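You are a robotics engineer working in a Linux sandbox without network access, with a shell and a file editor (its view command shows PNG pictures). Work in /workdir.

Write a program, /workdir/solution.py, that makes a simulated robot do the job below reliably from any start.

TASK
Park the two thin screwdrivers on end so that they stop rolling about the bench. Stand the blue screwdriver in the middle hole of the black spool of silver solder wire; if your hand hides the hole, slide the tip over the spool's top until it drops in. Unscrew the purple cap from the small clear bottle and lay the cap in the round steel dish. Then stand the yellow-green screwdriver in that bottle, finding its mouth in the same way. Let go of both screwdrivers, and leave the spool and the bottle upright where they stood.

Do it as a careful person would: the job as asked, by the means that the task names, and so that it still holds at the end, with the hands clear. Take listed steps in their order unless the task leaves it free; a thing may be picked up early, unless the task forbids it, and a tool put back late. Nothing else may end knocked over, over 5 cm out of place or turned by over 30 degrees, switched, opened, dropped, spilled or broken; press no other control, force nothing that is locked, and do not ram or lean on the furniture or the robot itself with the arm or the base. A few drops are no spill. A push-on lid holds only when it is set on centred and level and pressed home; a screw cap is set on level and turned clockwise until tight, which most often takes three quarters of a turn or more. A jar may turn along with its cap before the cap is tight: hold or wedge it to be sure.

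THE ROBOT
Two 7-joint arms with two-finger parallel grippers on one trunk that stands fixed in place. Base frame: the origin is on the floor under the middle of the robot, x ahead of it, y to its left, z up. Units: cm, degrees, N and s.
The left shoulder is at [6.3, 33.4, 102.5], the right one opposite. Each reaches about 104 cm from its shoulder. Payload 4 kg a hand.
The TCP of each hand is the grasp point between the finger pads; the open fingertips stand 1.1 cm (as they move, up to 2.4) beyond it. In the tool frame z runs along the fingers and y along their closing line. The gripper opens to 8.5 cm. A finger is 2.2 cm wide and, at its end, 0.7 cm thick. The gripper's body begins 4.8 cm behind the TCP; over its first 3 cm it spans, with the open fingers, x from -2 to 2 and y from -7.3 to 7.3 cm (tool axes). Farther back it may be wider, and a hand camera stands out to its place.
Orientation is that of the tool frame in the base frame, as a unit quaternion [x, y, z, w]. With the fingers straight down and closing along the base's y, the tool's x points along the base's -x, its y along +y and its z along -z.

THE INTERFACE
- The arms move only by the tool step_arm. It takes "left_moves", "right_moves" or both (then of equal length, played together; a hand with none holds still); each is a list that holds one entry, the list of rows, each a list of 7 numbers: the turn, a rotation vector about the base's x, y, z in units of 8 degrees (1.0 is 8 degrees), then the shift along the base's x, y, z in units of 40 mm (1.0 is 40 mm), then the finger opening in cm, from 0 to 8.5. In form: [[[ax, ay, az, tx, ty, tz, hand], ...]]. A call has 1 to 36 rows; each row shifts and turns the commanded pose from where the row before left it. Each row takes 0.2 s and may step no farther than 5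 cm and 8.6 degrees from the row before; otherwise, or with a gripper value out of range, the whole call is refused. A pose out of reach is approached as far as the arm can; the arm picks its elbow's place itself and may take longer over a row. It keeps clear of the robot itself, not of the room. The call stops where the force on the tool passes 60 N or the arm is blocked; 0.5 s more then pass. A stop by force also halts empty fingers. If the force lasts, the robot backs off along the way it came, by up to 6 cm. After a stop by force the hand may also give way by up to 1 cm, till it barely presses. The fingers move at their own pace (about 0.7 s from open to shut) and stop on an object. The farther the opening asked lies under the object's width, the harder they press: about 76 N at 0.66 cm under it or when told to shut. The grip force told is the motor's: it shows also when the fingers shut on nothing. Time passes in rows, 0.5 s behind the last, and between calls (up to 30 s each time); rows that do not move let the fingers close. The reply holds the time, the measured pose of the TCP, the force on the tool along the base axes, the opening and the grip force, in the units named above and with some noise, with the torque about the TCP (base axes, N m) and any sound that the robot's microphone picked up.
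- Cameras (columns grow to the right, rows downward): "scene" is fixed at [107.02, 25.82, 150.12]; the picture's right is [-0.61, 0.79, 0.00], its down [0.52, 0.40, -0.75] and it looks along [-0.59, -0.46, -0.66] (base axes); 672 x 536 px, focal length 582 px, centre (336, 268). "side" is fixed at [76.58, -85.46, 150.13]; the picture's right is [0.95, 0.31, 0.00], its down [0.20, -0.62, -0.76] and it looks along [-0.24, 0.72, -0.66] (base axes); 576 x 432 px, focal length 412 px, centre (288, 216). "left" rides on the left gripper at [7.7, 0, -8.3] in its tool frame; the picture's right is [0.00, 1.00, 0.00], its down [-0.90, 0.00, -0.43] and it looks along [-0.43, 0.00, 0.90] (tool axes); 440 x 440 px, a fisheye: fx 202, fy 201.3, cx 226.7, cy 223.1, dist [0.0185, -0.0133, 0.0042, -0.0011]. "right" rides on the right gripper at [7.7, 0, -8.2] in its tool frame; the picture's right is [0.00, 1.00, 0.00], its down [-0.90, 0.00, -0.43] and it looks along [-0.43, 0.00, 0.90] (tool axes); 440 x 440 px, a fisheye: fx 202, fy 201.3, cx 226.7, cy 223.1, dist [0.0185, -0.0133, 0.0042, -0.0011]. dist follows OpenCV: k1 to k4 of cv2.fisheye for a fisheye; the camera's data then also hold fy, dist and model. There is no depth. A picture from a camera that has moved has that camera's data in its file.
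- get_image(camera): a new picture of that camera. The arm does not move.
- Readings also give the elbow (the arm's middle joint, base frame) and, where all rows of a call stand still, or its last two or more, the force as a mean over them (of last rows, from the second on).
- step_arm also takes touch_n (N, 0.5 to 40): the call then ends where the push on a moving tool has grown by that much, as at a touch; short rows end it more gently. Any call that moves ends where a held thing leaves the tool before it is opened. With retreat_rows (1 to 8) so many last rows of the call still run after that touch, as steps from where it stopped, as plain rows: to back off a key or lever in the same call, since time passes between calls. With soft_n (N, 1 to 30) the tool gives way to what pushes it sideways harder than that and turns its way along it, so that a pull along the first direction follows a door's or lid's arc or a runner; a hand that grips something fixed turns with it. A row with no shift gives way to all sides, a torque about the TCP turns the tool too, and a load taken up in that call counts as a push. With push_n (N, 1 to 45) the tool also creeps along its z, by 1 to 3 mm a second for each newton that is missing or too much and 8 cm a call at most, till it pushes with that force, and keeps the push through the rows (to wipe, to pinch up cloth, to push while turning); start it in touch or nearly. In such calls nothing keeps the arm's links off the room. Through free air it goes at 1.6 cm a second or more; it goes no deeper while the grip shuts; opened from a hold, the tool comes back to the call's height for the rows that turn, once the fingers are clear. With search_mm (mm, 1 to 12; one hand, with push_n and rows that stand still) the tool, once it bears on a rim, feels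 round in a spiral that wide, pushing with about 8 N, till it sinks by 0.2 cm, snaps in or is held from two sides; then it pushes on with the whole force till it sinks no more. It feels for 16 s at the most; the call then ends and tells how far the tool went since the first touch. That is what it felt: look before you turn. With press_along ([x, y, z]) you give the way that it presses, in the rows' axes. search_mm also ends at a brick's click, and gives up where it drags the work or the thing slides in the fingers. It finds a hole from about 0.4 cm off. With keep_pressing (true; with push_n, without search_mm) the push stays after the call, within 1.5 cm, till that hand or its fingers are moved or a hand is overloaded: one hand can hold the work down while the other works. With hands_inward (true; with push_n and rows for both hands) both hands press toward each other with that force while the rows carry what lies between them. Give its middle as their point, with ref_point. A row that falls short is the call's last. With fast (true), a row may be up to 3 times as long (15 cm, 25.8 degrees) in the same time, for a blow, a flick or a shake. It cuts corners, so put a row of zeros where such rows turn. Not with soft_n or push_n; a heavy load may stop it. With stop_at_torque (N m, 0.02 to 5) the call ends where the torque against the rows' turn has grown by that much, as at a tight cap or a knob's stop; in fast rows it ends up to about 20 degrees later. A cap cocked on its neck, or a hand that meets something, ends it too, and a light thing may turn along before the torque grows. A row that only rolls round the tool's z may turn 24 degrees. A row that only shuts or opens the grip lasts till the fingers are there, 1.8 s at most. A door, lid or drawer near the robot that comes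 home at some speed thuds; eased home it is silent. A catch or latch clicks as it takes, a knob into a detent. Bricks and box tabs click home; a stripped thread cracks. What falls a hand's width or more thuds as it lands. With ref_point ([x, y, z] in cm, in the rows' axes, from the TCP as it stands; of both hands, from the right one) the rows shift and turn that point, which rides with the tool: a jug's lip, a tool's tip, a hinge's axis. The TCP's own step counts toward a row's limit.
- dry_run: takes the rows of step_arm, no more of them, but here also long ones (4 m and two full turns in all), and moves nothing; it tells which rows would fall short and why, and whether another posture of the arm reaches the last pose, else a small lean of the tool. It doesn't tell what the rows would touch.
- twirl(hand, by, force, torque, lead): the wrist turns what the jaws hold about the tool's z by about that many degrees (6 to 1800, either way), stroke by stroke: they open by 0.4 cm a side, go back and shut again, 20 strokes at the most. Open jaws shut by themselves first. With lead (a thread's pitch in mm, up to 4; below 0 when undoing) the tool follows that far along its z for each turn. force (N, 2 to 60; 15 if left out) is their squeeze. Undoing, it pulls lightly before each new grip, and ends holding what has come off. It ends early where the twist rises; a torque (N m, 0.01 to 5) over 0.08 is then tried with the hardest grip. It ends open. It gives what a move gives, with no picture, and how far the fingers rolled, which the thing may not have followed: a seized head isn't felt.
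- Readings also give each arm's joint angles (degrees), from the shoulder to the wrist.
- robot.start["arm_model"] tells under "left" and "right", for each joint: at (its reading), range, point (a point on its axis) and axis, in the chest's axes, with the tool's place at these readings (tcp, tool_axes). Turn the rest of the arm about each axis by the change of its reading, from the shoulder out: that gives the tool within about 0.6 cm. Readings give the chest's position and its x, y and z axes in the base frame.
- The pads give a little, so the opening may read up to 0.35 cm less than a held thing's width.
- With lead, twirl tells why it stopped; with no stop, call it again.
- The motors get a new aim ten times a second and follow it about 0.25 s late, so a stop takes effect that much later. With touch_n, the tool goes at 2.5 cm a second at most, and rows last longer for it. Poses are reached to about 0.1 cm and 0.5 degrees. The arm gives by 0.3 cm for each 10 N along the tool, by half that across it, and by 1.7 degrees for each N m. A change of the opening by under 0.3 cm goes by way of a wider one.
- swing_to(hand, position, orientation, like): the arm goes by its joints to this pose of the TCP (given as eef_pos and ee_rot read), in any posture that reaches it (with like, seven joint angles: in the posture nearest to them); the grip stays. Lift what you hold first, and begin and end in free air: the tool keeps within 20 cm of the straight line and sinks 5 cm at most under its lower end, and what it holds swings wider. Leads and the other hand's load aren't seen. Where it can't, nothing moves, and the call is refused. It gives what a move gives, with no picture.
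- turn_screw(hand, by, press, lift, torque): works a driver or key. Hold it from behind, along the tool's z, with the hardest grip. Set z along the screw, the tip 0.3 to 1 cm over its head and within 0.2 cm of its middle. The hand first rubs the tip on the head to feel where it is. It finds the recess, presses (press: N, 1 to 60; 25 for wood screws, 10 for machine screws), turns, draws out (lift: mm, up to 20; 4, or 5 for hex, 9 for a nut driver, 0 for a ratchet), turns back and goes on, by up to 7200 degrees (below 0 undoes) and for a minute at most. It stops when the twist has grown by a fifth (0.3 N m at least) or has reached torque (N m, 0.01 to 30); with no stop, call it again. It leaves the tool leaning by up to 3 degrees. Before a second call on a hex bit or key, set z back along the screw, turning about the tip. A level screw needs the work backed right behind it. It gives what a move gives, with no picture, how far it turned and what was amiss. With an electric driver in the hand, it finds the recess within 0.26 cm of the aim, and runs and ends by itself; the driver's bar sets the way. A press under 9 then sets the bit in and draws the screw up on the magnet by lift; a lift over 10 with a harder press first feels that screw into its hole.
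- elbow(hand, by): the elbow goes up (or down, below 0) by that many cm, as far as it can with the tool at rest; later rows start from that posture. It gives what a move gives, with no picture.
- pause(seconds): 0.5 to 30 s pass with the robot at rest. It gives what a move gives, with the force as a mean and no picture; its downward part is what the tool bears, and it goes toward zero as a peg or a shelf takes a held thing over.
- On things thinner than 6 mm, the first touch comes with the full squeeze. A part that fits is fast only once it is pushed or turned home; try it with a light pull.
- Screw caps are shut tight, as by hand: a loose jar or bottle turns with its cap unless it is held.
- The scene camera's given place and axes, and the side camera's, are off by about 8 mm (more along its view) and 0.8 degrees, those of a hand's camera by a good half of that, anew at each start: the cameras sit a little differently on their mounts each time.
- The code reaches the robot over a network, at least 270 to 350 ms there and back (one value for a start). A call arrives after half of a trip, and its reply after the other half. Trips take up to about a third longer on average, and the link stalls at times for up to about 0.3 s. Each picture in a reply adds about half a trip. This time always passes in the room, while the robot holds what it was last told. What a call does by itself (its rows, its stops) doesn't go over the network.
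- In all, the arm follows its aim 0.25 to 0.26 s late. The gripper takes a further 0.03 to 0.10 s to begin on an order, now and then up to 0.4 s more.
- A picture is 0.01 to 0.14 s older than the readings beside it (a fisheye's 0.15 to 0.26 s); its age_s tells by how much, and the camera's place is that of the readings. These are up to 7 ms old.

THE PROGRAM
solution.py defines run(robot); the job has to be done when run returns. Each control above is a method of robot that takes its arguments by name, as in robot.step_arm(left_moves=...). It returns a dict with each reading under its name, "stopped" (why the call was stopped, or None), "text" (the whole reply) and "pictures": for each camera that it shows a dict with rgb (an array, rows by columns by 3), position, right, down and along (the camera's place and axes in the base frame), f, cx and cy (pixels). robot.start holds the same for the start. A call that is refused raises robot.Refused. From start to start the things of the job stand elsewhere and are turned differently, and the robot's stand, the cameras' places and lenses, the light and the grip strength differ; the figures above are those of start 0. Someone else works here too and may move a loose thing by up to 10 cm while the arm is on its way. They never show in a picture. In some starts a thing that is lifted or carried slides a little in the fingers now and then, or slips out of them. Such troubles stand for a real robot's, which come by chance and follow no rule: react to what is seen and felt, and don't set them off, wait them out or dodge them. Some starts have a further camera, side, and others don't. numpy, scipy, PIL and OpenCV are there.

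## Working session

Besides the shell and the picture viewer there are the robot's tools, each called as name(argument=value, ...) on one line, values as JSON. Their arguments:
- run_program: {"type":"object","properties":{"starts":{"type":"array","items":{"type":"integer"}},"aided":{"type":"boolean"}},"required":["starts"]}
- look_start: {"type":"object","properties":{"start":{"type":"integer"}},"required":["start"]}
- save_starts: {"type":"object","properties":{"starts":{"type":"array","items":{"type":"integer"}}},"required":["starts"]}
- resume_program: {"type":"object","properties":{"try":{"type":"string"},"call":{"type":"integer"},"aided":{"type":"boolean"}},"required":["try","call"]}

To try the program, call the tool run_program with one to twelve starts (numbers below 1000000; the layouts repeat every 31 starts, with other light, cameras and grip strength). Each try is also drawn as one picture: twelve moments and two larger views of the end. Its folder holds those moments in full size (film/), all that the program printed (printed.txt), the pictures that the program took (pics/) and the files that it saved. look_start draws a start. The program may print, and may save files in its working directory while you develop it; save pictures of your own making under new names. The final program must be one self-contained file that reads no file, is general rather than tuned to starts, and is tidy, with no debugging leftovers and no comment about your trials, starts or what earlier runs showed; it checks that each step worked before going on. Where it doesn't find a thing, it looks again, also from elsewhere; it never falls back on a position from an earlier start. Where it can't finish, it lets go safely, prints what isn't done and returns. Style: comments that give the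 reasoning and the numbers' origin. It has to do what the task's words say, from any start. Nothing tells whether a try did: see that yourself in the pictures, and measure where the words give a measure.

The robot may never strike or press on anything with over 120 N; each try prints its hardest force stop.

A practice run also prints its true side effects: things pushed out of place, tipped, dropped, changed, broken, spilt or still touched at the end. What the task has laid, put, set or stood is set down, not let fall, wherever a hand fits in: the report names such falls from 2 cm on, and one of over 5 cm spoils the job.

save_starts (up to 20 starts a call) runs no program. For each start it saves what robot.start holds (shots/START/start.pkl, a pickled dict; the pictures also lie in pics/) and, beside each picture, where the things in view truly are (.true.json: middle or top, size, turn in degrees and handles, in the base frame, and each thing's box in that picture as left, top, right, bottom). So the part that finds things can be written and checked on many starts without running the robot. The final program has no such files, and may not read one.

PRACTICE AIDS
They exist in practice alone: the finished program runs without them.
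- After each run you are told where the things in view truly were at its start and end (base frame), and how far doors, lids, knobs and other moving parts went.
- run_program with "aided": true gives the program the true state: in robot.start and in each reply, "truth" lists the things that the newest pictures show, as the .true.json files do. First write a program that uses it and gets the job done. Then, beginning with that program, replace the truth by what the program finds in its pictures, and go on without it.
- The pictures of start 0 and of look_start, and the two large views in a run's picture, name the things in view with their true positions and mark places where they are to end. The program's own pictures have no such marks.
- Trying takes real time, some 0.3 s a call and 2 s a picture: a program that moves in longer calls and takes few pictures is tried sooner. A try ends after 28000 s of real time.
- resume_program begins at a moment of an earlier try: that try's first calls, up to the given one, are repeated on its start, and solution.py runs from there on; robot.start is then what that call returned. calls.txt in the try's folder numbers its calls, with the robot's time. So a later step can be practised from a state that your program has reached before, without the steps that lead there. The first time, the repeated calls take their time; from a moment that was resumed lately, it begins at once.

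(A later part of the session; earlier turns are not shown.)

```bash
cd /workdir && cat src/60_body.py && sed -n 1,250p src/70_job.py
```

```text
# -------------------------------------------------------------------------------- moving the robot

MOST_ROWS = 36
DONE, MET, CUT = range(3)  # how a move can end


class Body:
    """The robot's controls, with poses in place of rows."""

    def __init__(self, robot):
        self.robot = robot
        self.state = robot.start
        chest = np.array(robot.start["chest position"], float)
        self.arms = {hand: Arm(robot.start["arm_model"][hand], chest) for hand in HANDS}
        # Rows count from the commanded pose, which the robot does not report; it is tracked here.
        self.aim = {hand: self.pose(hand) for hand in HANDS}
        self.opening = {hand: OPEN for hand in HANDS}
        self.load = {hand: None for hand in HANDS}  # what a hand carries, as balls in tool axes
        self.fixed_cameras = [name for name in robot.start["pictures"] if name not in HANDS]
        self.camera_errors = {}

    # ---- readings

    def reading(self, hand, name):
        return np.array(self.state[f"{hand}_{name}"], float)

    def pose(self, hand):
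        return Pose(self.reading(hand, "eef_pos"), Rotation.from_quat(self.reading(hand, "ee_rot")).as_matrix())

    def gap(self, hand):
        return float(np.clip(self.reading(hand, "finger_gap"), 0, OPEN))

    def is_at(self, hand, goal, tolerance=1.0):
        now = self.pose(hand)
        return norm(goal.p - now.p) < tolerance and norm(turn_between(now.r, goal.r)) < 4 * tolerance

    def balls(self, hand, pose=None):
        """The arm's balls as it stands, or with its hand at a pose close by."""
        pose = self.pose(hand) if pose is None else pose
        return self.arms[hand].balls(pose, self.gap(hand), elbow=self.reading(hand, "elbow"))

    def balls_with_load(self, hand):
        return self.arms[hand].balls(self.pose(hand), self.gap(hand), self.load[hand], self.reading(hand, "elbow"))

    def view(self, camera):
        picture = self.ask("get_image", camera=camera)["pictures"][camera]
        return View(camera, picture, self.camera_errors, self.gap(camera) if camera in HANDS else OPEN,
                    pooled([self.balls(hand) for hand in HANDS if hand != camera]))

    def force(self, hand):
        """The force on the tool as a mean over a second, good to 0.3 N."""
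        self.wait(1.0)
        return self.reading(hand, "mean force")

    def check_loads(self):
        """Even the thinnest handle keeps the fingers 0.45 cm apart."""
        for hand in HANDS:
            if self.load[hand] is not None and self.gap(hand) < 0.25:
                self.load[hand] = None
                raise Setback(f"the {hand} hand has lost what it held")

    # ---- short moves

    def ask(self, control, **arguments):
        try:
            return getattr(self.robot, control)(**arguments)
        except self.robot.Refused as refusal:
            raise Setback(f"{control} was refused: {refusal}") from None

    def moves(self, hand, path):
        """A path as the rows of a call; they count turns in units of 8 degrees and shifts in units of 4 cm."""
        rows = np.column_stack([turn_between(path.r[:-1], path.r[1:]) / 8, np.diff(path.p, axis=0) / 4,
                                np.full(len(path.p) - 1, self.opening[hand])])
        return {f"{hand}_moves": [rows.tolist()]}

    def wait(self, seconds):
        self.state = self.ask("pause", seconds=seconds)
        self.check_loads()

    def settle(self):
        """Let the hands come to rest. They end within 0.2 cm of their aim, unless its track was lost."""
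        self.wait(0.5)
        for hand in HANDS:
            if not self.is_at(hand, self.aim[hand], 0.3):
                self.aim[hand] = self.pose(hand)

    def play(self, hand, path, **options):
        """Run a path with a row for each of its steps. Returns DONE, MET (something) or CUT (short otherwise)."""
        for leg in legs(path, MOST_ROWS):
            self.state = self.ask("step_arm", **self.moves(hand, leg), **options)
            stopped = self.state["stopped"]
            if stopped or any("out of reach" in key for key in self.state):
                # The commanded pose now lies on the path, as far along as the tool got.
                self.aim[hand] = nearest_on(leg, self.pose(hand))
                self.settle()
                return MET if stopped and "left the tool" not in stopped else CUT
            self.aim[hand] = leg.pick(-1)
            self.check_loads()
        return DONE

    def follow(self, hand, path, step=3.0, turn=7.5, touch=None):
        """Move along a path or straight to a pose, by `step` cm and `turn` degrees a row at most.

        With `touch` (N) the move ends where something is met, and tells whether it was.
        """
        path = paced(joined([self.aim[hand], path]), step, turn)
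        met = self.play(hand, path, **({} if touch is None else {"touch_n": touch})) == MET
        if not (met and touch) and not self.is_at(hand, path.pick(-1)):
            self.settle()
            raise Setback(f"the {hand} hand did not get to its pose")
        return met

    def shift(self, hand, by, step=1.0, touch=None):
        return self.follow(hand, self.arms[hand].drawn_in(self.aim[hand].shifted(by)), step, touch=touch)

    def creep(self, hand, goal):
        """Move slowly among the things, ready to stop at a push well over the 0.6 N of noise."""
        start = self.aim[hand]
        if self.follow(hand, goal, 0.5, touch=4.0):
            self.follow(hand, start, 0.7)
            raise Setback(f"the {hand} hand met something on its way")

    def grip(self, hand, opening):
        """Set the opening and wait for the fingers; returns the gap they end at."""
        opening = min(opening, OPEN)
        if opening > self.gap(hand):
            self.load[hand] = None
        if opening != self.opening[hand]:
            self.opening[hand] = opening
            self.play(hand, joined([self.aim[hand]] * 2))
        return self.gap(hand)

    # ---- long moves

    def can_follow(self, hand, poses):
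        """Ask the controller whether the hand can go on through these poses."""
        return "short" not in self.ask("dry_run", **self.moves(hand, joined([self.aim[hand], *poses])))["text"]

    def raise_elbow(self, hand):
        """Sideways moves swing the elbow out; bring it back to the top, where the plans count on it."""
        stray = self.arms[hand].elbow(self.aim[hand]) - self.reading(hand, "elbow")
        if norm(stray) > 5.0:
            self.state = self.ask("elbow", hand=hand, by=float(np.clip(stray[2] + 2.0, 2.0, 40.0)))

    def travel(self, hand, goal, room, bench=None, then=(), margins=ROOMY):
        """Go by a clear path to a pose from which the poses in `then` can follow. Tells whether it did."""
        paths = plan_paths(self.arms[hand], room, self.aim[hand], goal, then, self.gap(hand), self.load[hand],
                           self.balls_with_load(OTHER[hand]), bench, margins)
        if not paths:
            return False
        pace = margins.speed * np.array([3.5, 8.0] if self.load[hand] is None else [2.0, 6.0])
        for leg in legs(paths[0], 10):  # on 10 steps of 2 cm the elbow strays by 8 cm at most
            outcome = self.play(hand, paced(leg, *pace))
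            if outcome == MET:
                raise Bump(f"the {hand} hand was stopped on its way")
            self.raise_elbow(hand)
            if outcome == CUT and self.play(hand, paced(joined([self.aim[hand], leg.pick(-1)]), *pace)) != DONE:
                return False
        return not then or self.can_follow(hand, then)

    def is_twisted(self, hand):
        """Whether the wrist has flipped over into the other posture with the same pose."""
        return np.abs(self.reading(hand, "joint angles") - self.arms[hand].joints(self.pose(hand))).max() > 70

    def swing(self, hand, goal):
        """Go to a pose in free air by the joints, ending with the elbow up. Tells whether it went."""
        try:
            self.state = self.ask("swing_to", hand=hand, position=goal.p.tolist(),
                                  orientation=Rotation.from_matrix(goal.r).as_quat().tolist(),
                                  like=self.arms[hand].joints(goal).tolist())
        except Setback:
            return False
        self.aim[hand] = goal
        self.settle()
        return self.is_at(hand, goal)

    def park_pose(self, hand):
        """High in front of the shoulder, with the camera on this half of the bench and no joint near an end."""
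        arm = self.arms[hand]
        return Pose(arm.shoulder + [53, -3 * arm.side, 4], leaning(-10 * arm.side, 30))

    def aside_pose(self, hand):
        """Drawn back and swung outward, to leave the whole bench to the other arm."""
        arm = self.arms[hand]
        return Pose(arm.shoulder + [40, 26 * arm.side, 12], leaning(10 * arm.side, 30))

    def survey_poses(self, hand, z):
        """Poses at height z that show the bench to the camera from three very different sides."""
        arm = self.arms[hand]
        return [arm.drawn_in(Pose(at_height(arm.shoulder + [x, y * arm.side, 0], z),
                                  leaning(azimuth * arm.side, lean, spin * arm.side)))
                for x, y, azimuth, lean, spin in ((58, -20, -55, 40, 0), (56, -8, 0, 0, -150), (58, 0, 50, 45, 0))]


# ----------------------------------------------------------------------- keeping track of the bench

TALL = CAP_TOP + 2.0  # a hand that stays this high over the bench passes over everything on it
MOVED = 1.5           # a thing seen this far off has moved; even a half hidden one is found to 0.5 cm


class Scene:
    """Where the things are and what state they are in, and the moves that it takes to see that."""

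    def __init__(self, body):
        self.body = body
        self.bench = None
        self.things = {}
        self.standing = set()  # the screwdrivers last seen standing in their holders
        self.capped = True
        self.left_places = {}  # where each thing was when it last seemed to move
        self.busy = set()      # hands that must stay where they are
        self.whim = 0.0

    def room(self, *without):
        return Room(self.bench.z, self.things, self.whim).without(*without)

    def get_ready(self):
        """Bring the arms into a known posture, calibrate the cameras and chart the bench."""
        body = self.body
        # The hand that is farther out goes first, which makes room for the other; each gets two tries.
        for hand in sorted(HANDS, key=lambda hand: -body.arms[hand].side * body.pose(hand).p[1]) * 2:
            if not body.is_at(hand, body.park_pose(hand)) or body.is_twisted(hand):
                body.swing(hand, body.park_pose(hand))
        views = [body.view(camera) for camera in (*HANDS, *body.fixed_cameras)]
        z = rough_height(views)
        above_all = Room(z + CAP_TOP, {})
        for hand in HANDS:
            for pose in body.survey_poses(hand, z + 22):
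                if body.travel(hand, pose, above_all):
                    body.settle()
                    views.append(body.view(hand))
            body.travel(hand, body.park_pose(hand), above_all)
        z, disagreement = calibrate(views, body.camera_errors, z)
        if disagreement > 0.15:
            raise Setback("the cameras do not agree on the bench")
        self.bench = Bench([view.read_colours(z) for view in views], z)

    def look(self, *hands):
        self.body.settle()
        return [self.body.view(camera).read_colours(self.bench.z) for camera in (*hands, *self.body.fixed_cameras)]

    def find(self, name, views, near=None):
        """Look for a thing in each state that it can be in: (score, place, whether standing or capped)."""
        if name == "bottle":
            capped, opened = (find_round(kind, views, self.bench, near) for kind in ("capped bottle", "open bottle"))
            # From one side, a loose cap passes for one on a bottle that stands nearer to the camera.
            if capped[0] > max(opened[0], 0) and (self.capped or norm(capped[1] - self.things[name]) < MOVED):
                return (*capped, True)
            return (*opened, False)
        if name == "fallen bottle":
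            return (*find_fallen(views, self.bench, self.things["bottle"] if near is None else near), False)
        if not isinstance(name, Driver):
            return (*find_round(name, views, self.bench, near), False)
        if name.holder in self.things and not (name.holder == "bottle" and self.capped):
            # In one view a standing screwdriver passes for a lying one, so standing is tested first.
            score, rod = find_standing(name, views, self.things[name.holder])
            if score > FOUND:
                return score, rod, True
        return (*find_lying(name, views, self.bench, self.room(name), near), False)

    def record(self, name, place, state):
        self.things[name] = place
        if name == "bottle":
            self.capped = state
        elif state:
            self.standing.add(name)
        else:
            self.standing.discard(name)

    def recognise(self, name, views, sure=FOUND, anywhere=False):
        """Find a thing near its last place, or `anywhere`, and record it. Tells whether it was found.

        A score of `sure` will do where it is expected: at its last place, or a screwdriver in its holder.
        """
        last = middle_of(name, self.things[name]) if name in self.things else None
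        score, place, state = self.find(name, views, None if anywhere else last)
        if score < sure:
            return False
        unmoved = last is not None and norm(middle_of(name, place) - last) < MOVED
        if unmoved or (state and isinstance(name, Driver)) or self.is_credible(name, score, place, views):
            self.record(name, place, state)
            return True
        return False

    def is_credible(self, name, score, place, views):
        """Whether to believe in a thing at an unexpected place: it shows clearly, or two cameras agree on it.

        The open bottle always needs two, since to one camera any purple ring in the clutter passes for it.
        """
        kind = name if name != "bottle" else "capped bottle" if self.capped else "open bottle"
        if score > CLEARLY and kind != "open bottle":
            return True
        return (score > FOUND and kind in ROUND_THINGS
                and sum(contrast([view], ROUND_THINGS[kind][0], place[None])[0] > FOUND for view in views) >= 2)

    def locate(self, name, views):
        """Find a thing in these views, or failing that from close by, or from all round the bench."""
        def shows_in(views, sure):
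            return any(self.recognise(name, views, sure, anywhere) for anywhere in (False, True))

        if shows_in(views, CLEARLY):
            return
        for place in (self.things.get(name), self.find(name, views)[1]):
            if place is not None and shows_in(self.close_look(middle_of(name, place)), FOUND):
                return
        for hand in HANDS:
            for pose in self.body.survey_poses(hand, self.bench.z + 22) + [self.body.aside_pose(hand)]:
                if self.go(hand, pose) and shows_in(self.look(hand), CLEARLY):
                    return
        self.standing.discard(name)
        raise Missing(f"the {label(name)} is nowhere to be seen")

    def close_look(self, target):
        for hand in sorted(HANDS, key=lambda hand: norm(self.body.arms[hand].shoulder - target)):
            if self.watch(hand, [target]):
                break
        return self.look(*HANDS)

    def watch(self, hand, targets, coming=(), across=None):
        """Bring a free hand's camera to bear on points, clear of the poses that the other hand has `coming`."""
        body, other = self.body, OTHER[hand]
        body.grip(hand, OPEN)
        others = [body.balls(other, pose) for pose in (None, *coming)]
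        poses = plan_look(body.arms[hand], self.room(), body.pose(hand), targets, others, across)
        return any(body.travel(hand, pose, self.room()) for pose in poses[:24:3])

    def refresh(self, views, target):
        """Measure the `target` anew and check that nothing was moved, which would spoil the present plan."""
        for name, old in list(self.things.items()):
            last = middle_of(name, old)
            if name != target and (name == "cap" or name in self.standing):
                continue  # what is in the dish or a holder only moves along with that
            if name != target and norm(self.left_places.get(name, np.inf) - last) < MOVED:
                continue  # it seemed to have left this place once before: the hands hide too much of it
            score, place, state = self.find(name, views, last)
            if name == target and score < FOUND:
                raise Setback(f"the {label(name)} is not where it was")
            if name == target or self.is_credible(name, score, place, views):
                swivelled = name == target and isinstance(old, Rod) and angle_between(place.axis, old.axis) > 12
                if swivelled or norm(middle_of(name, place) - last) > MOVED:
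                    self.left_places[name] = last
                    self.record(name, place, state)
                    raise Setback(f"the {label(name)} has moved")
                if name == target:
                    self.things[name] = place

    def go(self, hand, goal, then=()):
        """Travel to a pose: if need be after the other arm has made way, by the park pose, or by a tight path."""
        body, other = self.body, OTHER[hand]

        def travel(margins):
            return body.travel(hand, goal, self.room(), self.bench, then, margins)

        detours = []
        if other not in self.busy and not body.is_at(other, body.aside_pose(other)):
            detours += [(other, body.park_pose(other)), (other, body.aside_pose(other))]
        detours.append((hand, body.park_pose(hand)))
        if travel(ROOMY):
            return True
        for mover, pose in detours:
            # These poses lie beyond the bench's edge, so they are for empty hands only.
            if body.load[mover] is None and not body.is_at(mover, pose) and not body.is_at(hand, goal):
                if body.travel(mover, pose, self.room()) and travel(ROOMY):
                    return True
        return travel(TIGHT)

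    def approach(self, hand, goal, then, target):
        """Go to a pose close to a thing, with a look before dipping among the things and one on arrival."""
        arm = self.body.arms[hand]
        above = arm.drawn_in(goal.shifted(max(self.bench.z + TALL + 3.0 - goal.p[2], 0) * UP))
        if above.p[2] > goal.p[2] + 2 and self.go(hand, above, [goal, *then]):
            self.refresh(self.look(*HANDS), None)
        if not self.go(hand, goal, then):
            return False
        self.refresh(self.look(*HANDS), target)
        return True

    def park(self):
        """Lift both hands clear, the higher one first; it may have to make way for the other once more."""
        body = self.body
        for hand in sorted(HANDS, key=lambda hand: -body.pose(hand).p[2]) * 2:
            if not body.is_at(hand, body.park_pose(hand)):
                self.go(hand, body.park_pose(hand))
        for hand in HANDS:
            if not body.is_at(hand, body.park_pose(hand)) or body.is_twisted(hand):
                body.shift(hand, max(self.bench.z + TALL + 8 - body.pose(hand).p[2], 1) * UP, touch=6.0)
                if not body.swing(hand, body.park_pose(hand)):
                    raise Setback(f"the {hand} hand finds no way back")
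            body.grip(hand, OPEN)

    def survey(self):
        """With the hands clear, find all things afresh."""
        self.park()
        views = self.look(*HANDS)
        self.things.pop("fallen bottle", None)
        self.locate("spool", views)
        self.locate("dish", views)
        try:
            self.locate("bottle", views)
        except Missing:
            if "bottle" not in self.things:
                raise
            # It is so light that a falling screwdriver can knock it over.
            self.locate("fallen bottle", self.close_look(self.things["bottle"]))
        if self.capped:
            self.things.pop("cap", None)
        else:
            self.locate("cap", views)
        self.locate(BLUE, views)
        self.locate(GREEN, views)


def label(name):
    return name.name if isinstance(name, Driver) else name


def middle_of(name, place):
    """The point to look at for a thing."""
    if isinstance(name, Driver):
        return place.butt + np.mean(name.colour_span) * place.axis
    if name == "fallen bottle":
        return place.butt + BOTTLE_HEIGHT / 2 * place.axis
    return place + {"spool": SPOOL_HEIGHT, "bottle": COLLAR_HEIGHT, "dish": DISH_HEIGHT, "cap": CAP_HEIGHT}[name] * UP


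# ----------------------------------------------------------------------------------------- the job

THREAD_LEAD = 0.45  # how far the cap rises in one turn


class Job:
    """The steps of the job. Each leaves both hands empty, whether it works or raises a Setback."""

    def __init__(self, robot):
        self.body = Body(robot)
        self.scene = Scene(self.body)
        self.cap_laid = False

    # ---- taking and putting down

    def reach_for(self, name, grasp, gap):
        """Bring the open hand over a thing; returns the grasp's pose as a last look from there corrects it."""
```

```bash
cd /workdir && sed -n 250,700p src/70_job.py
```

```text
        """Bring the open hand over a thing; returns the grasp's pose as a last look from there corrects it."""
        body, scene, hand = self.body, self.scene, grasp.hand
        planned = scene.things[name]
        body.grip(hand, gap)
        if not scene.approach(hand, body.arms[hand].drawn_in(grasp.pose.shifted(PICK_RISE * UP)), [grasp.pose], name):
            raise Setback(f"there is no way to the {label(name)}")
        seen = scene.things[name]
        if not isinstance(seen, Rod):
            return grasp.pose.shifted(seen - planned)
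        turn = tilt_of(seen) @ rot_z(heading(seen.axis) - heading(planned.axis)) @ tilt_of(planned).T
        return grasp.pose.swung(turn, planned.butt).shifted(seen.butt - planned.butt)

    def seize(self, name, hand, widths, gap):
        """Shut the fingers on a thing. Unless they stop between these widths, open them to `gap` and draw back."""
        body = self.body
        if not widths[0] < body.grip(hand, 0) < widths[1]:
            body.grip(hand, gap)
            body.shift(hand, PICK_RISE * UP)
            raise Setback(f"the fingers missed the {label(name)}")
        del self.scene.things[name]

    def touch_down(self, hand, spot):
        """Lower the load, slowly on the last stretch, until it meets the ground at about this pose."""
        body = self.body
        if not body.follow(hand, spot.shifted(0.8 * UP), 0.3, touch=2.5):
            body.follow(hand, spot.shifted(-1.0 * UP), 0.08, touch=2.5)
        body.shift(hand, 0.12 * UP)

    def lay_down(self, hand, spots, opening):
        """Set the load down at the first of these poses that can be reached, or else on open bench near by."""
        body, scene, arm = self.body, self.scene, self.body.arms[hand]
        spots = spots + plan_putting_by(arm, scene.room(), scene.bench, body.aim[hand], body.load[hand])[:15:3]
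        try:
            spot = next(spot for spot in spots if scene.go(hand, arm.drawn_in(spot.shifted(3.0 * UP)), [spot]))
        except (StopIteration, Bump):  # then the safest is to feel straight down
            spot = Pose(at_height(body.pose(hand).p, scene.bench.z + 1.5), body.pose(hand).r)
        self.touch_down(hand, spot)
        laid_at = body.pose(hand)
        body.grip(hand, body.gap(hand) + 0.5)
        body.grip(hand, opening)
        body.shift(hand, PICK_RISE * UP)
        return laid_at

    # ---- screwdrivers

    def stand(self, driver):
        """Stand a lying screwdriver in its holder, or first lay it where a hand can do that."""
        scene, arms = self.scene, self.body.arms
        room, rod, foot = scene.room(driver), scene.things[driver], scene.things[driver.holder]
        favour = plan_lean(arms, room) if driver is BLUE else None
        grasp, spot = plan_direct(arms, room, driver, rod, foot, favour), None

        def relay(room):
            is_free = scene.bench.bare_spots(scene.look(*HANDS), driver, rod)
            return plan_relay(arms, room, driver, rod, foot, favour, is_free) or (grasp, None)

        if grasp is None or grasp.score < POOR_PLAN:
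            grasp, spot = relay(room)
        points = rod_points(driver, rod) - scene.things["dish"]
        on_bench = points[:, 2].max() < 1.5 and norm(points).min() > DISH_FLOOR_RADIUS
        under_rim = norm(points).min() < DISH_RADIUS  # lifting it from there would tip the dish
        if on_bench and (grasp is None or under_rim) and self.drag_free(driver):
            return
        if grasp is None:
            grasp, spot = relay(room.without("cap").squeezed())
        if grasp is None:
            raise Setback(f"no hand can get at the {driver.name}")
        picked_at = self.pick(driver, grasp)
        try:
            self.body.shift(grasp.hand, 3.0 * UP, 0.7)
            if spot is None:
                self.insert(driver, grasp.hand, grasp.rod, favour)
        finally:
            if self.body.load[grasp.hand] is not None:
                laid_at = self.lay_down(grasp.hand, [picked_at] if spot is None else [spot, picked_at], PICK_GAP)
                scene.things[driver] = rod_in_room(laid_at, grasp.rod)

    def straddle(self, driver, grasp, gap):
        """Bring the open fingers down to the bench on either side of a lying screwdriver."""
        body, hand = self.body, grasp.hand
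        pose = self.reach_for(driver, grasp, gap)
        body.creep(hand, joined([pose.shifted(2.5 * UP), pose.shifted(0.6 * UP)]))
        # The handle is too thin to trust the heights: feel for the bench, then ease off it.
        body.follow(hand, pose.shifted(-0.6 * UP), 0.07, touch=2.5)
        if body.aim[hand].p[2] > pose.p[2] + 0.3:
            body.shift(hand, PICK_RISE * UP)
            raise Setback(f"the fingers came down on something beside the {driver.name}")
        body.follow(hand, Pose(at_height(pose.p, body.aim[hand].p[2] + 0.1), pose.r), 0.1)
        body.grip(hand, 2 * driver.radius + 0.6)

    def pick(self, driver, grasp):
        """Pinch a lying screwdriver by its handle; returns the pose that it was taken at."""
        self.straddle(driver, grasp, PICK_GAP)
        self.seize(driver, grasp.hand, 2 * driver.radius + np.array([-0.35, 0.35]), PICK_GAP)
        self.body.load[grasp.hand] = rod_balls(driver, grasp.rod)
        return self.body.aim[grasp.hand]

    def drag_free(self, driver):
        """Draw a hemmed-in screwdriver over the bench into the open. Tells whether there was a way."""
        body, scene = self.body, self.scene
        plan = plan_drag(body.arms, scene.room(driver), scene.bench, driver, scene.things[driver])
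        if plan is None:
            return False
        grasp, way = plan
        self.straddle(driver, grasp, DRAG_GAP)
        try:
            body.grip(grasp.hand, 0)
            body.shift(grasp.hand, way + 0.1 * UP, 0.5, touch=4.0)
        finally:
            body.grip(grasp.hand, DRAG_GAP)
            body.shift(grasp.hand, PICK_RISE * UP)
        scene.things[driver] = scene.things[driver]._replace(butt=scene.things[driver].butt + way)
        return True

    def insert(self, driver, hand, held, favour):
        """Carry a held screwdriver to its holder, lower it until it stands, and let go."""
        body, scene = self.body, self.scene
        if driver.holder == "bottle":
            self.upend(driver, hand, held)
        pinch = held.butt + driver.grip_at * held.axis
        stance, misses = None, 0
        for _ in range(8):
            if stance is None:
                before, assumed = scene.things[driver.holder], held
                stance = self.take_stance(driver, hand, held, favour)
            held = self.measure(driver, hand, pinch, held.axis)
            if held is None:
                raise Setback(f"the {driver.name} and the {driver.holder} can't both be made out")
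            foot = scene.things[driver.holder]
            if norm(foot - before) > MOVED or angle_between(held.axis, assumed.axis) > 3.5:
                stance = None
                continue
            poses = standing_poses(driver, held, foot, stance)
            if tip_height(driver, rod_in_room(poses.down, held), foot) > 1.8:
                raise Setback(f"the {driver.name} is held too low to be set down")
            body.follow(hand, body.arms[hand].drawn_in(poses.hover), 0.5, 2.0)
            try:
                if self.lower(driver, hand, poses, feel_about=misses > 0):
                    # It may have turned in the fingers, or the holder may have been moved: look before letting go.
                    rod = rod_in_room(body.pose(hand), self.measure(driver, hand, pinch, held.axis) or held)
                    if passes_hole(driver, rod, scene.things[driver.holder]):
                        self.let_go(driver, hand, held, poses)
                        return
            finally:
                if body.load[hand] is not None:
                    out = meet_height(body.aim[hand].p, poses.hover.p - poses.down.p, poses.hover.p[2])
                    body.shift(hand, out - body.aim[hand].p, 0.7)
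            misses += 1
        raise Setback(f"the {driver.name} does not go into the {driver.holder}")

    def upend(self, driver, hand, held):
        """Turn a screwdriver upright close over the bench, if there is room for that."""
        body, scene = self.body, self.scene
        arm, room, foot, start = body.arms[hand], scene.room(), scene.things[driver.holder], body.aim[hand]
        for stance in plan_standing(arm, room, driver, held, foot, start, None)[:1]:
            hover = standing_poses(driver, held, foot, stance).hover
            for pose in plan_upending(arm, room, scene.bench, driver, held, start, hover)[:20:4]:
                if body.travel(hand, pose, room, scene.bench):
                    return

    def take_stance(self, driver, hand, held, favour):
        """Hold the screwdriver over its hole, with the other hand's camera watching from the side."""
        body, scene = self.body, self.scene
        foot = scene.things[driver.holder]
        stances = plan_standing(body.arms[hand], scene.room(), driver, held, foot, body.aim[hand], favour)
        for stance in stances[:30:2]:
            hover, *onward = standing_poses(driver, held, foot, stance)
            if scene.go(hand, hover, onward):
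                hole = middle_of(driver.holder, foot)
                scene.watch(OTHER[hand], [hole, hole + (HOVER + 5.5) * UP], onward, hover.r[:, 1])
                return stance
        raise Setback(f"the {driver.name} can't be turned upright as it is held")

    def measure(self, driver, hand, pinch, axis):
        """Find the holder anew, and the screwdriver in the hand: its rod in tool axes, or None.

        The fingers hide the tip from their own camera, so that is left to the other cameras.
        """
        own, *others = self.scene.look(hand, OTHER[hand])
        score, held = find_held(driver, others, self.body.pose(hand), pinch, axis)
        # The fingers tell that it is there, so a lower score will do.
        if not self.scene.recognise(driver.holder, [own, *others]) or score < 0.7 * FOUND:
            return None
        self.body.load[hand] = rod_balls(driver, held)
        return held

    def lower(self, driver, hand, poses, feel_about):
        """Lower the tip into the hole as far as it goes. Tells whether that was all the way."""
        body, down = self.body, poses.down
        way = unit(down.p - poses.hover.p)
        beyond = min(0.9, finger_room(driver, down, self.scene.things[driver.holder]))

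        def sink(goal):
            if not body.follow(hand, goal.shifted(-1.0 * way), 0.25, touch=2.0):
                body.follow(hand, goal.shifted(beyond * way), 0.07, touch=2.0)
            return body.aim[hand].p[2] - down.p[2] < SPOOL_HEIGHT / 2  # nearer to the floor than to any top

        if sink(down):
            return True
        on_top = abs(poses.hover.p[2] - body.aim[hand].p[2] - HOVER) < 0.9
        offset = self.slide_in(hand, HOLDER_BORE[driver.holder]) if feel_about and on_top else None
        return offset is not None and sink(down.shifted(offset))

    def slide_in(self, hand, bore):
        """Slide the tip over a holder's top in widening rings; returns where it drops in, from where it began."""
        body = self.body
        start = body.aim[hand].shifted(0.15 * UP)  # eased off, so that the light holder isn't dragged along
        for offset in np.vstack([0.9 * bore * CIRCLE[::4], 1.8 * bore * CIRCLE[::2]]):
            body.follow(hand, start.shifted(offset), 0.3)
            if not body.follow(hand, start.shifted(offset - 0.7 * UP), 0.1, touch=1.5):
                return offset
            body.follow(hand, start.shifted(offset), 0.3)
        return None

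    def let_go(self, driver, hand, held, poses):
        """Release a screwdriver that stands in its holder, and draw back."""
        body, scene = self.body, self.scene
        body.follow(hand, poses.rest.shifted(body.aim[hand].p - poses.down.p + 0.08 * UP), 0.2, 1.5)
        body.grip(hand, 2 * driver.radius + 0.45)
        scene.record(driver, rod_in_room(body.pose(hand), held), True)
        body.grip(hand, 2.2)
        body.grip(hand, LET_GO_GAP)
        body.shift(hand, poses.away.p - poses.rest.p, 0.7)
        scene.recognise(driver, scene.look(*HANDS))

    # ---- the bottle and its cap

    def right_bottle(self):
        """Stand the bottle up again where it stood."""
        body, scene = self.body, self.scene
        foot = scene.things.pop("bottle")
        try:
            plan = plan_righting(body.arms, scene.room("fallen bottle"), scene.things["fallen bottle"], foot)
            if plan is None:
                raise Setback("no hand can stand the bottle up")
            grasp, stand = plan
            hand, pose = grasp.hand, self.reach_for("fallen bottle", grasp, FALLEN_GAP)
            body.creep(hand, joined([pose.shifted(3.8 * UP), pose]))
            body.grip(hand, 2 * BOTTLE_RADIUS + 0.6)
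            self.seize("fallen bottle", hand, 2 * BOTTLE_RADIUS + np.array([-0.5, 0.5]), FALLEN_GAP)
            body.load[hand] = bottle_balls(grasp.rod)
            body.shift(hand, 3.0 * UP, 0.7)
            self.lay_down(hand, [stand, pose], HOLD_GAP)
        finally:
            scene.things["bottle"] = foot

    def uncap(self):
        """Hold the bottle, unscrew its cap and lay that in the dish."""
        body, scene = self.body, self.scene
        plan = self.reach_for_bottle()
        holder, turner = plan.holder, plan.turner
        outside = body.aim[holder]
        scene.busy.add(holder)
        try:
            # The bottle is too light to be felt, so the hand closes in by sight.
            for back in (HOLD_BACK / 2, 0):
                body.creep(holder, bottle_grip(scene.things["bottle"], *plan.hold).backed(back))
                scene.refresh(scene.look(holder), "bottle")
            body.grip(holder, 2 * BOTTLE_RADIUS + 0.6)
            if abs(body.grip(holder, 2 * BOTTLE_RADIUS - 1.3) - 2 * BOTTLE_RADIUS) > 0.5:
                raise Setback("the fingers missed the bottle")
            cap = self.unscrew(plan)
        finally:
            scene.busy.clear()
            body.grip(holder, body.gap(holder) + 0.7)
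            body.grip(holder, HOLD_GAP)
            body.follow(holder, outside, 1.0)
        self.lay_in_dish(turner, cap)

    def reach_for_bottle(self):
        """Bring one hand up to the bottle, by a plan that the other hand can follow as well."""
        body, scene = self.body, self.scene
        foot = scene.things["bottle"]
        tried = set()
        for plan in plan_uncapping(body.arms, scene.room("bottle"), foot, scene.things["dish"]):
            if len(tried) < 8 and (plan.holder, plan.hold) not in tried:
                tried.add((plan.holder, plan.hold))
                hold = bottle_grip(foot, *plan.hold)
                body.grip(plan.holder, HOLD_GAP)
                if scene.approach(plan.holder, hold.backed(HOLD_BACK), [hold], "bottle"):
                    return plan
        raise Setback("the two hands can't get at the bottle together")

    def unscrew(self, plan):
        """Turn the cap anticlockwise, stroke by stroke, until it lifts off; returns its middle in tool axes."""
        body, scene, hand = self.body, self.scene, plan.turner
        turns = np.arange(0.0, plan.stroke + 1, 5)

        def grips(middle):
            return cap_grip(middle, plan.first + turns, plan.lean, plan.spin)

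        def cap_middle():
            return scene.things["bottle"] + (CAP_TOP - CAP_HEIGHT / 2) * UP

        body.grip(hand, CAP_GAP)
        stroke = grips(cap_middle())
        above = body.arms[hand].drawn_in(stroke.pick(0).shifted(CAP_RISE * UP))
        if not scene.approach(hand, above, [stroke.pick(k) for k in range(0, len(turns), 2)], "bottle"):
            raise Setback("there is no way to the cap")
        middle = cap_middle()
        body.follow(hand, grips(middle).pick(0).shifted(2.4 * UP), 1.0)
        body.creep(hand, grips(middle).pick(0))
        try:
            for _ in range(int(900 / plan.stroke)):  # such caps take less than two turns
                body.grip(hand, 2 * CAP_RADIUS - 1.1)
                if abs(body.gap(hand) - 2 * CAP_RADIUS) > 0.5:
                    raise Setback("the fingers missed the cap")
                start = body.aim[hand]
                body.follow(hand, grips(middle).shifted(np.outer(THREAD_LEAD * turns / 360, UP)), 1.0, 6.0)
                if self.lifts_off(hand):
                    cap = (middle - start.p) @ start.r
                    body.grip(hand, 0)
                    body.load[hand] = np.array([[*cap, CAP_RADIUS + 0.1]])
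                    scene.capped = False
                    return cap
                middle = middle + THREAD_LEAD * plan.stroke / 360 * UP
                body.grip(hand, CAP_LET_GO)
                body.follow(hand, grips(middle).pick(slice(None, None, -1)))
            raise Setback("the cap does not come off")
        finally:
            if body.load[hand] is None:
                body.grip(hand, CAP_GAP)
            body.shift(hand, (above.p[2] - body.aim[hand].p[2]) * UP, 0.5)

    def lifts_off(self, hand):
        """Pull lightly on the cap. While the thread holds, both arms give: by 1 cm for 3 N when stretched out."""
        body = self.body
        start = body.aim[hand]
        for rise in (0.3, 0.6, 0.9, 1.3, 1.8, 2.4):
            body.follow(hand, start.shifted(rise * UP), 0.15)
            if body.force(hand)[2] < -3.0:
                body.follow(hand, start, 0.3)
                return False
        return True

    def fetch_cap(self):
        """Pick up the loose cap and lay it in the dish. If it has only fallen in, that is worth one try."""
        body, scene = self.body, self.scene
        self.cap_laid = self.cap_in_dish()
        grasp = plan_cap_pick(body.arms, scene.room("cap"), scene.things["cap"], scene.things["dish"])
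        if grasp is None:
            raise Setback("no hand can get at the cap")
        hand, pose = grasp.hand, self.reach_for("cap", grasp, CAP_GAP)
        cap = (scene.things["cap"] + CAP_HEIGHT / 2 * UP - pose.p) @ pose.r
        if self.cap_in_dish():
            pose = pose.shifted(DISH_FLOOR * UP)
        body.creep(hand, joined([body.arms[hand].drawn_in(pose.shifted(3.8 * UP)), pose]))
        self.seize("cap", hand, (CAP_HEIGHT - 0.5, 2 * CAP_RADIUS + 0.6), CAP_GAP)  # it may lie on its side
        body.load[hand] = np.array([[*cap, CAP_RADIUS + 0.1]])
        body.shift(hand, 3.0 * UP, 0.7)
        self.lay_in_dish(hand, cap)

    def lay_in_dish(self, hand, cap):
        """Set a held cap down on the dish's floor; `cap` is its middle in tool axes."""
        body, scene = self.body, self.scene
        other = OTHER[hand]
        body.travel(other, body.park_pose(other), scene.room())
        for _ in range(4):
            dish = scene.things["dish"]
            spots = [spot for _, spot in plan_dish(body.arms[hand], scene.room(), body.aim[hand], cap, dish)[:40:4]]
            spot = next((spot for spot in spots if scene.go(hand, spot.shifted(OVER_DISH * UP), [spot])), None)
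            if not scene.recognise("dish", scene.look(*HANDS)):
                scene.watch(other, [middle_of("dish", dish)])
            elif spot is not None and norm(scene.things["dish"] - dish) < 1.0:
                if self.set_cap_down(hand, cap, spot.shifted(scene.things["dish"] - dish)):
                    return
        raise Setback("there is no way into the dish")

    def set_cap_down(self, hand, cap, spot):
        """Lower the cap till it touches, and let go if that is on the dish's floor. Tells whether it was."""
        body, scene = self.body, self.scene
        try:
            self.touch_down(hand, spot.shifted(DISH_FLOOR * UP))
            scene.recognise("dish", scene.look(*HANDS))
            off = body.aim[hand].point(cap) - scene.things["dish"]
            if norm(off[:2]) > DISH_FLOOR_RADIUS - CAP_RADIUS or off[2] > CAP_HEIGHT / 2 + DISH_FLOOR + 1.5:
                return False
            scene.things["cap"] = at_height(body.aim[hand].point(cap), scene.bench.z)
            body.grip(hand, CAP_LET_GO)
            self.cap_laid = True
            return True
        finally:
            body.follow(hand, body.arms[hand].drawn_in(spot.shifted(OVER_DISH * UP)), 1.0)

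    # ---- the whole

    def cap_in_dish(self):
        things = self.scene.things
        return "cap" in things and "dish" in things and norm(things["cap"] - things["dish"]) < DISH_FLOOR_RADIUS

    def open_steps(self):
        """What is still to do as things were last seen, in the task's order: (in words, how)."""
        scene = self.scene
        steps = [("fallen bottle" not in scene.things, "stand the fallen bottle up again", self.right_bottle),
                 (BLUE in scene.standing, f"stand the {BLUE.name} in the spool", lambda: self.stand(BLUE)),
                 (not scene.capped, "unscrew the cap", self.uncap),
                 (self.cap_laid and self.cap_in_dish(), "lay the cap in the dish", self.fetch_cap),
                 (GREEN in scene.standing, f"stand the {GREEN.name} in the bottle", lambda: self.stand(GREEN))]
        return [(words, action) for done, words, action in steps if not done]

    def empty_hands(self):
        for hand in HANDS:
            if self.body.load[hand] is not None:
                self.lay_down(hand, [], self.body.gap(hand) + 1.5)

    def work(self):
        """Survey the bench and do the first open step, until none is left. The survey is each step's check."""
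        scene = self.scene
        tries, setbacks = Counter(), Counter()
        while max(tries.values(), default=0) < 16 and max(setbacks.values(), default=0) < 10:
            tries[len(self.open_steps())] += 1
            try:
                if scene.bench is None:
                    scene.get_ready()
                self.empty_hands()
                scene.survey()
                if not self.open_steps():
                    return
                words, action = self.open_steps()[0]
                print(f"Next: {words}.")
                action()
                scene.whim = 0.0
            except MISHAPS as setback:
                print(f"Setback: {setback}.")
                # The more often the same thing has gone wrong, the more the next plan may differ.
                scene.whim = 1.5 * min(setbacks[str(setback)], 3)
                setbacks[str(setback)] += 3 if isinstance(setback, Missing) else 1

    def finish(self):
        """Leave the hands empty and clear, and tell what is not done."""
        try:
            if self.scene.bench is not None:
                self.empty_hands()
                self.scene.park()
        except MISHAPS as setback:
            print(f"The hands may not be clear: {setback}.")
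        undone = "; ".join(words for words, _ in self.open_steps())
        print(f"Not done: {undone}." if undone else "Done: both screwdrivers stand and the cap lies in the dish.")


def run(robot):
    job = Job(robot)
    job.work()
    job.finish()
```

```bash
cd /workdir && sh dev/seg.sh 27 163 225 262; cat dev/build.sh dev/seg.sh dev/tr.sh dev/mock2.sh; cat dev/trace.py
```

```text
[225]   r 3  t 342.1 [72.26, -28.44, 90.49] F [-3.4, 0.7, -1.3] g 3.54  
[226]   pause r   t 343.9 [72.27, -28.41, 90.47] F [-3.77, 0.64, -0.68] g 3.54  
[227]   r 3  t 345.3 [72.29, -28.4, 90.58] F [-2.3, -0.1, -2.2] g 3.54  
[228]   pause r   t 347.2 [72.28, -28.4, 90.58] F [-3.19, 0.68, -1.49] g 3.54  
[229]   r 3  t 348.6 [72.31, -28.43, 90.86] F [-3.0, 0.2, -2.2] g 3.54  
[230]   pause r   t 350.4 [72.31, -28.43, 90.85] F [-3.31, 0.37, -3.7] g 3.54  
[231]     TRUTH small clear bottle [72.5, -28.5, 84.0] -> [72.5, -28.4, 83.6] 41.0 0
[231]   r 4  t 352.0 [72.3, -28.37, 90.41] F [-4.4, 0.5, 2.5] g 3.54  
[232]     TRUTH small clear bottle [72.5, -28.4, 83.6] -> [72.2, -28.6, 83.6] 41.0 0
[232]   r 1  t 354.0 [72.19, -28.37, 90.39] F [-0.54, -0.24, 0.01] g 4.53  
[233]   r 17  t 358.4 [72.45, -28.51, 90.3] F [-0.2, -0.2, 0.1] g 4.62  
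[234]   r 1  t 359.9 [72.42, -28.48, 90.34] F [-0.5, 0.51, 0.42] g 3.51  
[235]   r 21  t 364.9 [72.35, -28.38, 90.48] F [-5.3, 0.7, 1.7] g 3.51  
[236]   r 3  t 366.3 [72.36, -28.44, 90.62] F [-4.1, 0.5, -1.3] g 3.51  
[237]   pause r   t 368.1 [72.37, -28.44, 90.62] F [-4.49, 0.9, -0.85] g 3.51  
[238]   r 3  t 369.5 [72.32, -28.46, 90.8] F [-3.2, 0.2, -1.8] g 3.51  
[239]   pause r   t 371.2 [72.32, -28.46, 90.83] F [-3.2, 0.43, -2.56] g 3.51  
[240]     TRUTH small clear bottle [72.5, -28.5, 84.0] -> [72.2, -28.5, 83.6] 41.0 0
[240]   r 3  t 372.8 [72.47, -28.61, 91.59] F [0.1, -2.5, 1.1] g 3.55  
[241]   pause r   t 374.6 [72.49, -28.57, 91.61] F [0.46, -2.48, 1.81] g 3.55  
[242]   r 3  t 376.1 [72.51, -28.54, 91.72] F [1.4, -3.1, -1.3] g 3.55  
[243]   pause r   t 377.8 [72.51, -28.54, 91.72] F [1.1, -2.75, -1.2] g 3.55  
[244]     TRUTH small clear bottle [72.3, -28.5, 83.7] -> [72.2, -28.6, 84.0] 41.0 0
[244]   r 4  t 379.6 [72.45, -28.61, 92.02] F [2.1, -3.4, -2.5] g 3.55  
[245]   pause r   t 381.4 [72.45, -28.6, 92.01] F [2.63, -2.96, -2.96] g 3.55  
[246]   r 5  t 383.2 [72.57, -28.57, 92.34] F [2.3, -2.8, -5.1] g 3.55  
[247]   pause r   t 385.0 [72.56, -28.57, 92.34] F [1.54, -2.8, -5.31] g 3.55  
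[248]     TRUTH small clear bottle [72.3, -28.6, 84.3] -> [72.3, -28.5, 83.6] 41.0 0
[248]   r 9  t 387.6 [72.49, -28.53, 91.62] F [-1.9, -3.4, 14.8] g 3.55 BIGF 15 
[250]   r 1  t 391.0 [72.48, -28.61, 91.62] F [0.1, -0.36, -0.07] g 5.38  
[251]   r 5  t 392.8 [72.49, -28.45, 92.82] F [-0.2, -0.4, 0.4] g 5.38  
[253]   l 1  t 395.4 [72.08, -27.49, 84.81] F [-0.2, 0.06, 0.0] g 5.54  
[254]   l 1  t 396.6 [72.07, -27.49, 84.8] F [-0.26, 0.12, -0.09] g 7.49  
[255]   l 7  t 398.8 [71.14, -21.0, 86.28] F [0.5, 0.1, -0.6] g 7.53  
[255] PRINT Setback: the right hand did not get to its pose.
[255] >> survey 
[256]   r 4  t 400.6 [64.75, -29.27, 100.69] F [-0.2, -0.6, 1.3] g 5.38  
[257]   r 3  t 402.1 [58.76, -30.13, 106.63] F [-0.2, -0.8, -0.8] g 5.38  
[258]   l 6  t 404.1 [66.99, -3.35, 93.21] F [-0.1, 0.2, 0.7] g 7.53  
[259]   l 5  t 405.9 [63.24, 12.42, 99.72] F [0.9, -1.0, -0.3] g 7.48  
[260]   l 6  t 407.9 [59.15, 29.97, 106.64] F [-0.2, -0.2, 0.7] g 7.5  
[261]   l 1  t 409.1 [59.17, 29.99, 106.61] F [0.05, -0.08, -0.1] g 8.53  
[262]   r 1  t 410.5 [58.82, -30.06, 106.63] F [0.26, -0.02, -0.16] g 8.51  
cd /workdir && cat src/*.py dev/trace.py $@ > solution.py && python3 - <<'P'
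import ast,builtins,symtable
src=open('solution.py').read(); g={}; exec(compile(src,'s','exec'),g)
def walk(t):
    for s in t.get_symbols():
        if s.is_global() and s.is_referenced() and s.get_name() not in g and not hasattr(builtins,s.get_name()) and s.get_name() not in('TR','BODY'): print('UNDEFINED',s.get_name(),'in',t.get_name())
    for c in t.get_children(): walk(c)
walk(symtable.symtable(src,'s','exec'))
P
awk -F'[][]' "\$2>=$3 && \$2<=$4" /workdir/runs/$(printf %03d $1)_start$2/trace.txt | grep -v "find \(spool\|bottle\|dish\|blue\|green\)\|find_standing\|elbow\| go " | sed 's/the force on the tool changed by as much as was asked/TOUCH/; s/ q \[[^]]*\]//; s/step_ //' | cut -c1-190
# tr.sh run start [before]
grep -v "find \|pics\|elbow" /workdir/runs/$(printf %03d $1)_start$2/trace.txt | sed 's/the force on the tool changed by as much as was asked/TOUCH/; s/ q \[[^]]*\]//; s/step_ //' | grep -B${3:-10} "PRINT Setback" | cut -c1-190
cd /workdir; export OMP_NUM_THREADS=1 OPENBLAS_NUM_THREADS=1; m=$(( ($1+$2)/2 ))
python3 dev/mock.py $1 $m > /tmp/a.txt 2>&1 &  python3 dev/mock.py $m $2 > /tmp/b.txt 2>&1; wait; cat /tmp/a.txt /tmp/b.txt | grep -v "ok .* $"


# ---- development only
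import pickle as _pk, time as _tm, builtins as _bi, traceback as _tb
np.set_printoptions(precision=2,suppress=True,linewidth=170)
class Tracer:
    def __init__(s,robot):
        s.r=robot; s.start=robot.start; s.Refused=robot.Refused; s.n=0; s.truth={}; s.pics=[]; s.last=robot.start; s.f=open('trace.txt','w'); s.tag='start'; s.h_='left'; s.note(robot.start)
        for c,p in robot.start.get('pictures',{}).items(): s.keep(c,p)
    def note(s,r):
        for t in r.get('truth',[]) or []:
            if t['name'] not in('blue screwdriver','green screwdriver','lid','solder spool','small clear bottle','steel parts dish'): continue
            o=s.truth.get(t['name'])
            if o and 'centre' in t and 'centre' in o and norm(np.array(o['centre'])-t['centre'])>0.25 and (t['foot_top_z'][0]<78.7): s.log('    TRUTH',t['name'],o['centre'],'->',t['centre'],t.get('yaw'),t.get('tilt'))
            s.truth[t['name']]=t
    def keep(s,c,p):
        p=dict(p); p['rgb']=cv2.imencode('.png',p['rgb'])[1]
        s.pics.append(dict(n=s.n,cam=c,pic=p,tag=s.tag,truth=dict(s.truth),state={k:v for k,v in s.last.items() if k not in('pictures','truth')}))
    def log(s,*a): _bi.print(f'[{s.n}]',*a,file=s.f,flush=True)
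    def save(s): _pk.dump(s.pics,open('pics.pkl','wb'))
    def __getattr__(s,name):
        def call(**k):
            try: r=getattr(s.r,name)(**k)
            except s.r.Refused as e:
                s.n+=1; s.log(name,'REFUSED',e); raise
            s.n+=1; s.note(r)
            if name=='get_image': s.keep(k['camera'],r['pictures'][k['camera']])
            elif name=='pause' and k['seconds']==0.5: s.last=r
            elif name=='dry_run':
                if 'every row' not in r['text']: s.log('  dry',r['text'][:250])
            else:
                s.last=r; h=k.get('hand') or ('left' if 'left_moves' in k else 'right' if 'right_moves' in k else s.h_); s.h_=h
                ex=[l for l in r['text'].split('\n') if not l.startswith(('left_','right_','time','chest')) and 'joints allow' not in l]
                F=max(norm(np.array(r[x+'_ft_force'])) for x in HANDS)
                s.log(' ',name[:5],h[0],len(k[h+'_moves'][0]) if h+'_moves' in k else '',k.get('touch_n',''),'t',r['time'],r[h+'_eef_pos'],'F',r.get(h+'_mean force',r[h+'_ft_force']),'g',r[h+'_finger_gap'],'q',[round(x) for x in r[h+'_joint angles']],f'BIGF {F:.0f}' if F>9 else '',' | '.join(ex).replace('; the commanded pose now lies on the row\'s line, as far along as the tool got','')[:230])
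            return r
        return call
def _fmt(x):
    if isinstance(x,Driver): return x.colour
    if isinstance(x,Pose): return f'P{x.p}z{x.r[...,2]}'
    if isinstance(x,(tuple,list)): return '('+' '.join(_fmt(y) for y in x[:8])+')'
    if isinstance(x,View): return x.name[:2]
    if isinstance(x,(float,np.floating)): return f'{x:.2f}'
    return str(x) if isinstance(x,(str,int,bool,np.bool_,np.ndarray,type(None))) else '.'
def _wrap(owner,name,tag=False,args=True):
    f=owner[name] if isinstance(owner,dict) else getattr(owner,name)
    def g(*a,**k):
        if tag: old=TR.tag; TR.tag=name; TR.log('>>',name,_fmt(a[1:]) if args else '')
        t=_tm.process_time()
        try: r=f(*a,**k)
        finally:
            if tag: TR.tag=old
        if name=='look': TR.log('  pics',len(TR.pics)-len(r),_fmt(r),TR.tag)
        elif name=='find': TR.log('   find',_fmt(a[1]),'near' if len(a)>3 and a[3] is not None else 'all',_fmt(r))
        elif name in('take_stance','reach_for_bottle'): TR.log('  ',name,_fmt(r))
        elif not tag: TR.log('  ',name,_fmt(r[:1] if isinstance(r,list) else r),'%.1fs'%(_tm.process_time()-t))
        return r
    owner.__setitem__(name,g) if isinstance(owner,dict) else setattr(owner,name,g)
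for _n in ('upend','right_bottle','drag_free','pick','lay_down','insert','take_stance','lower','slide_in','let_go','measure','set_cap_down','uncap','reach_for_bottle','unscrew','fetch_cap','lay_in_dish'): _wrap(Job,_n,True,False)
for _n in ('get_ready','survey','close_look'): _wrap(Scene,_n,True,False)
for _n in ('look','find','watch','go'): _wrap(Scene,_n)
for _n in ('calibrate','rough_height','find_held','find_standing','plan_lean','plan_relay','plan_drag','plan_righting','plan_direct','plan_cap_pick'): _wrap(globals(),_n)
def print(*a): TR.log('PRINT',*a); _bi.print(*a) if not str(a[0]).startswith('Next') else None
_run=run; _init=Body.__init__
def _binit(s,r): _init(s,r); globals()['BODY']=s
Body.__init__=_binit
def run(robot):
    global TR; TR=Tracer(robot)
    try: _run(TR)
    except Exception: TR.log('CRASH',_tb.format_exc()); raise
    finally: TR.save(); _pk.dump(BODY.camera_errors,open('err.pkl','wb')); _bi.print('calls',TR.n,'pics',len(TR.pics),'cpu %.0f'%_tm.process_time())
```

```bash
cd /workdir && cat dev/exp11.py dev/lib.py dev/sub.py; ls runs | tail -40 | tr '\n' ' '; df -h /workdir | tail -1
```

```text
# green standing scores for variants of the green cue
exec(open('/workdir/dev/lib.py').read())
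def chans(v):
    colours, seen = v.sample(level_grid(WORK_X, WORK_Y, 78, 2.0)); wood = colours[seen & is_wood(colours)]
    gains = WOOD / np.median(wood, 0) if len(wood) > 30 else 1.0
    r, g, b = np.moveaxis(blur(v.rgb * gains, 0.7), -1, 0); return r,g,b,r+g+b+40
VAR={'old':lambda r,g,b,t:((g-(r+b)/2)/t+.017)/.06}
for o in (.11,.125,.14): VAR[o]=lambda r,g,b,t,o=o:np.minimum((g-(r+b)/2)/t+.017,(g-r)/t+o)/.06
for f in sorted(glob.glob('/workdir/runs/01[689]_*')+glob.glob('/workdir/runs/023_*')):
    name=f[14:17]+'.'+f.split('start')[1]; f,P=load_run(name); err=pickle.load(open(f+'/err.pkl','rb'))
    G=[g for g in looks(P) if g[0]['tag']=='survey' and 'green screwdriver' in g[-1]['truth'] and g[-1]['truth']['green screwdriver']['centre'][2]>82]
    for g in G[-1:]:
        V=[mkview(p,err) for p in g if p['cam']!='side']; W=truth_things(g[-1]['truth']); C=[chans(v) for v in V]; o=[]
        for k,fn in VAR.items():
            for v,c in zip(V,C): v.cues['green']=np.clip(fn(*c),0,1).astype(np.float32)
            o.append(find_standing(GREEN,V,W['bottle'])[0])
        print(name,g[0]['i'],np.array(o))
import glob,json,pickle,time
for _f in sorted(glob.glob('/workdir/src/*.py')): exec(compile(open(_f).read(),_f,'exec'))
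np.set_printoptions(precision=2,suppress=True,linewidth=170)
def truth_things(th):
    T={}
    for n,D in(('blue screwdriver',BLUE),('green screwdriver',GREEN)):
        ax=level(th[n]['yaw']-90); T[D]=Rod(np.array(th[n]['centre'])-ax*D.length/2,ax)
    for n,k in(('solder spool','spool'),('small clear bottle','bottle'),('steel parts dish','dish')): T[k]=at_height(th[n]['centre'],78)
    return T
def load_start(s):
    d=pickle.load(open(f'/workdir/shots/{s}/start.pkl','rb')); th={}
    for c in d['pictures']:
        for t in json.load(open(f'/workdir/shots/{s}/pics/000_{c}.true.json'))['things']: th[t['name']]=t
    return d,truth_things(th)
import os
def load_run(name):
    f=glob.glob(f'/workdir/runs/{int(name.split(".")[0]):03d}_start{name.split(".")[1]}')[0]
    P=pickle.load(open(f+'/pics.pkl','rb'))
    for p in P:
        if p['pic']['rgb'].ndim<3: p['pic']['rgb']=cv2.imdecode(p['pic']['rgb'],1)
    return f,P
_M=pickle.load(open('/workdir/shots/0/start.pkl','rb')); ARMS={h:Arm(_M['arm_model'][h],np.array(_M['chest position'])) for h in HANDS}
def pose_of(st,h): return Pose(np.array(st[h+'_eef_pos'],float),Rotation.from_quat(st[h+'_ee_rot']).as_matrix())
def mkview(p,err,z=78.0):
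    st=p['state']; B=[ARMS[h].balls(pose_of(st,h),np.clip(st[h+'_finger_gap'],0,8.5),None,np.array(st[h+'_elbow'])) for h in HANDS if h!=p['cam']]
    return View(p['cam'],p['pic'],err,np.clip(st.get(p['cam']+'_finger_gap',8.5),0,8.5),[np.concatenate(x) for x in zip(*B)]).read_colours(z)
def looks(P):
    G=[]
    for i,p in enumerate(P):
        p['i']=i
        if G and p['n']==P[i-1]['n']+1: G[-1].append(p)
        else: G.append([p])
    return G
class FlatBench:
    z=78.0
    def holds(s,p): return np.ones(p.shape[:-1],bool)
def sub(p,*pairs):
    p='/workdir/'+p; s=open(p).read()
    for a,b in pairs:
        assert s.count(a)==1,(p,s.count(a),a); s=s.replace(a,b)
    open(p,'w').write(s)
def cut(p,a,b,new):
    p='/workdir/'+p; s=open(p).read(); i=s.index(a); j=s.index(b,i+1) if b else len(s)
    open(p,'w').write(s[:i]+new+s[j:])
024_start108 024_start124 024_start125 024_start126 024_start127 024_start128 024_start129 024_start130 024_start131 024_start132 024_start133 024_start134 025_start129 025_start135 025_start136 025_start137 026_start138 026_start139 026_start140 026_start141 026_start142 026_start143 026_start155 026_start156 026_start157 026_start158 026_start159 026_start160 027_start156 027_start161 027_start162 027_start163 027_start164 027_start165 027_start166 027_start167 027_start168 027_start169 027_start170 027_start171 /dev/vda        252G   13G   69G  16% /
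```

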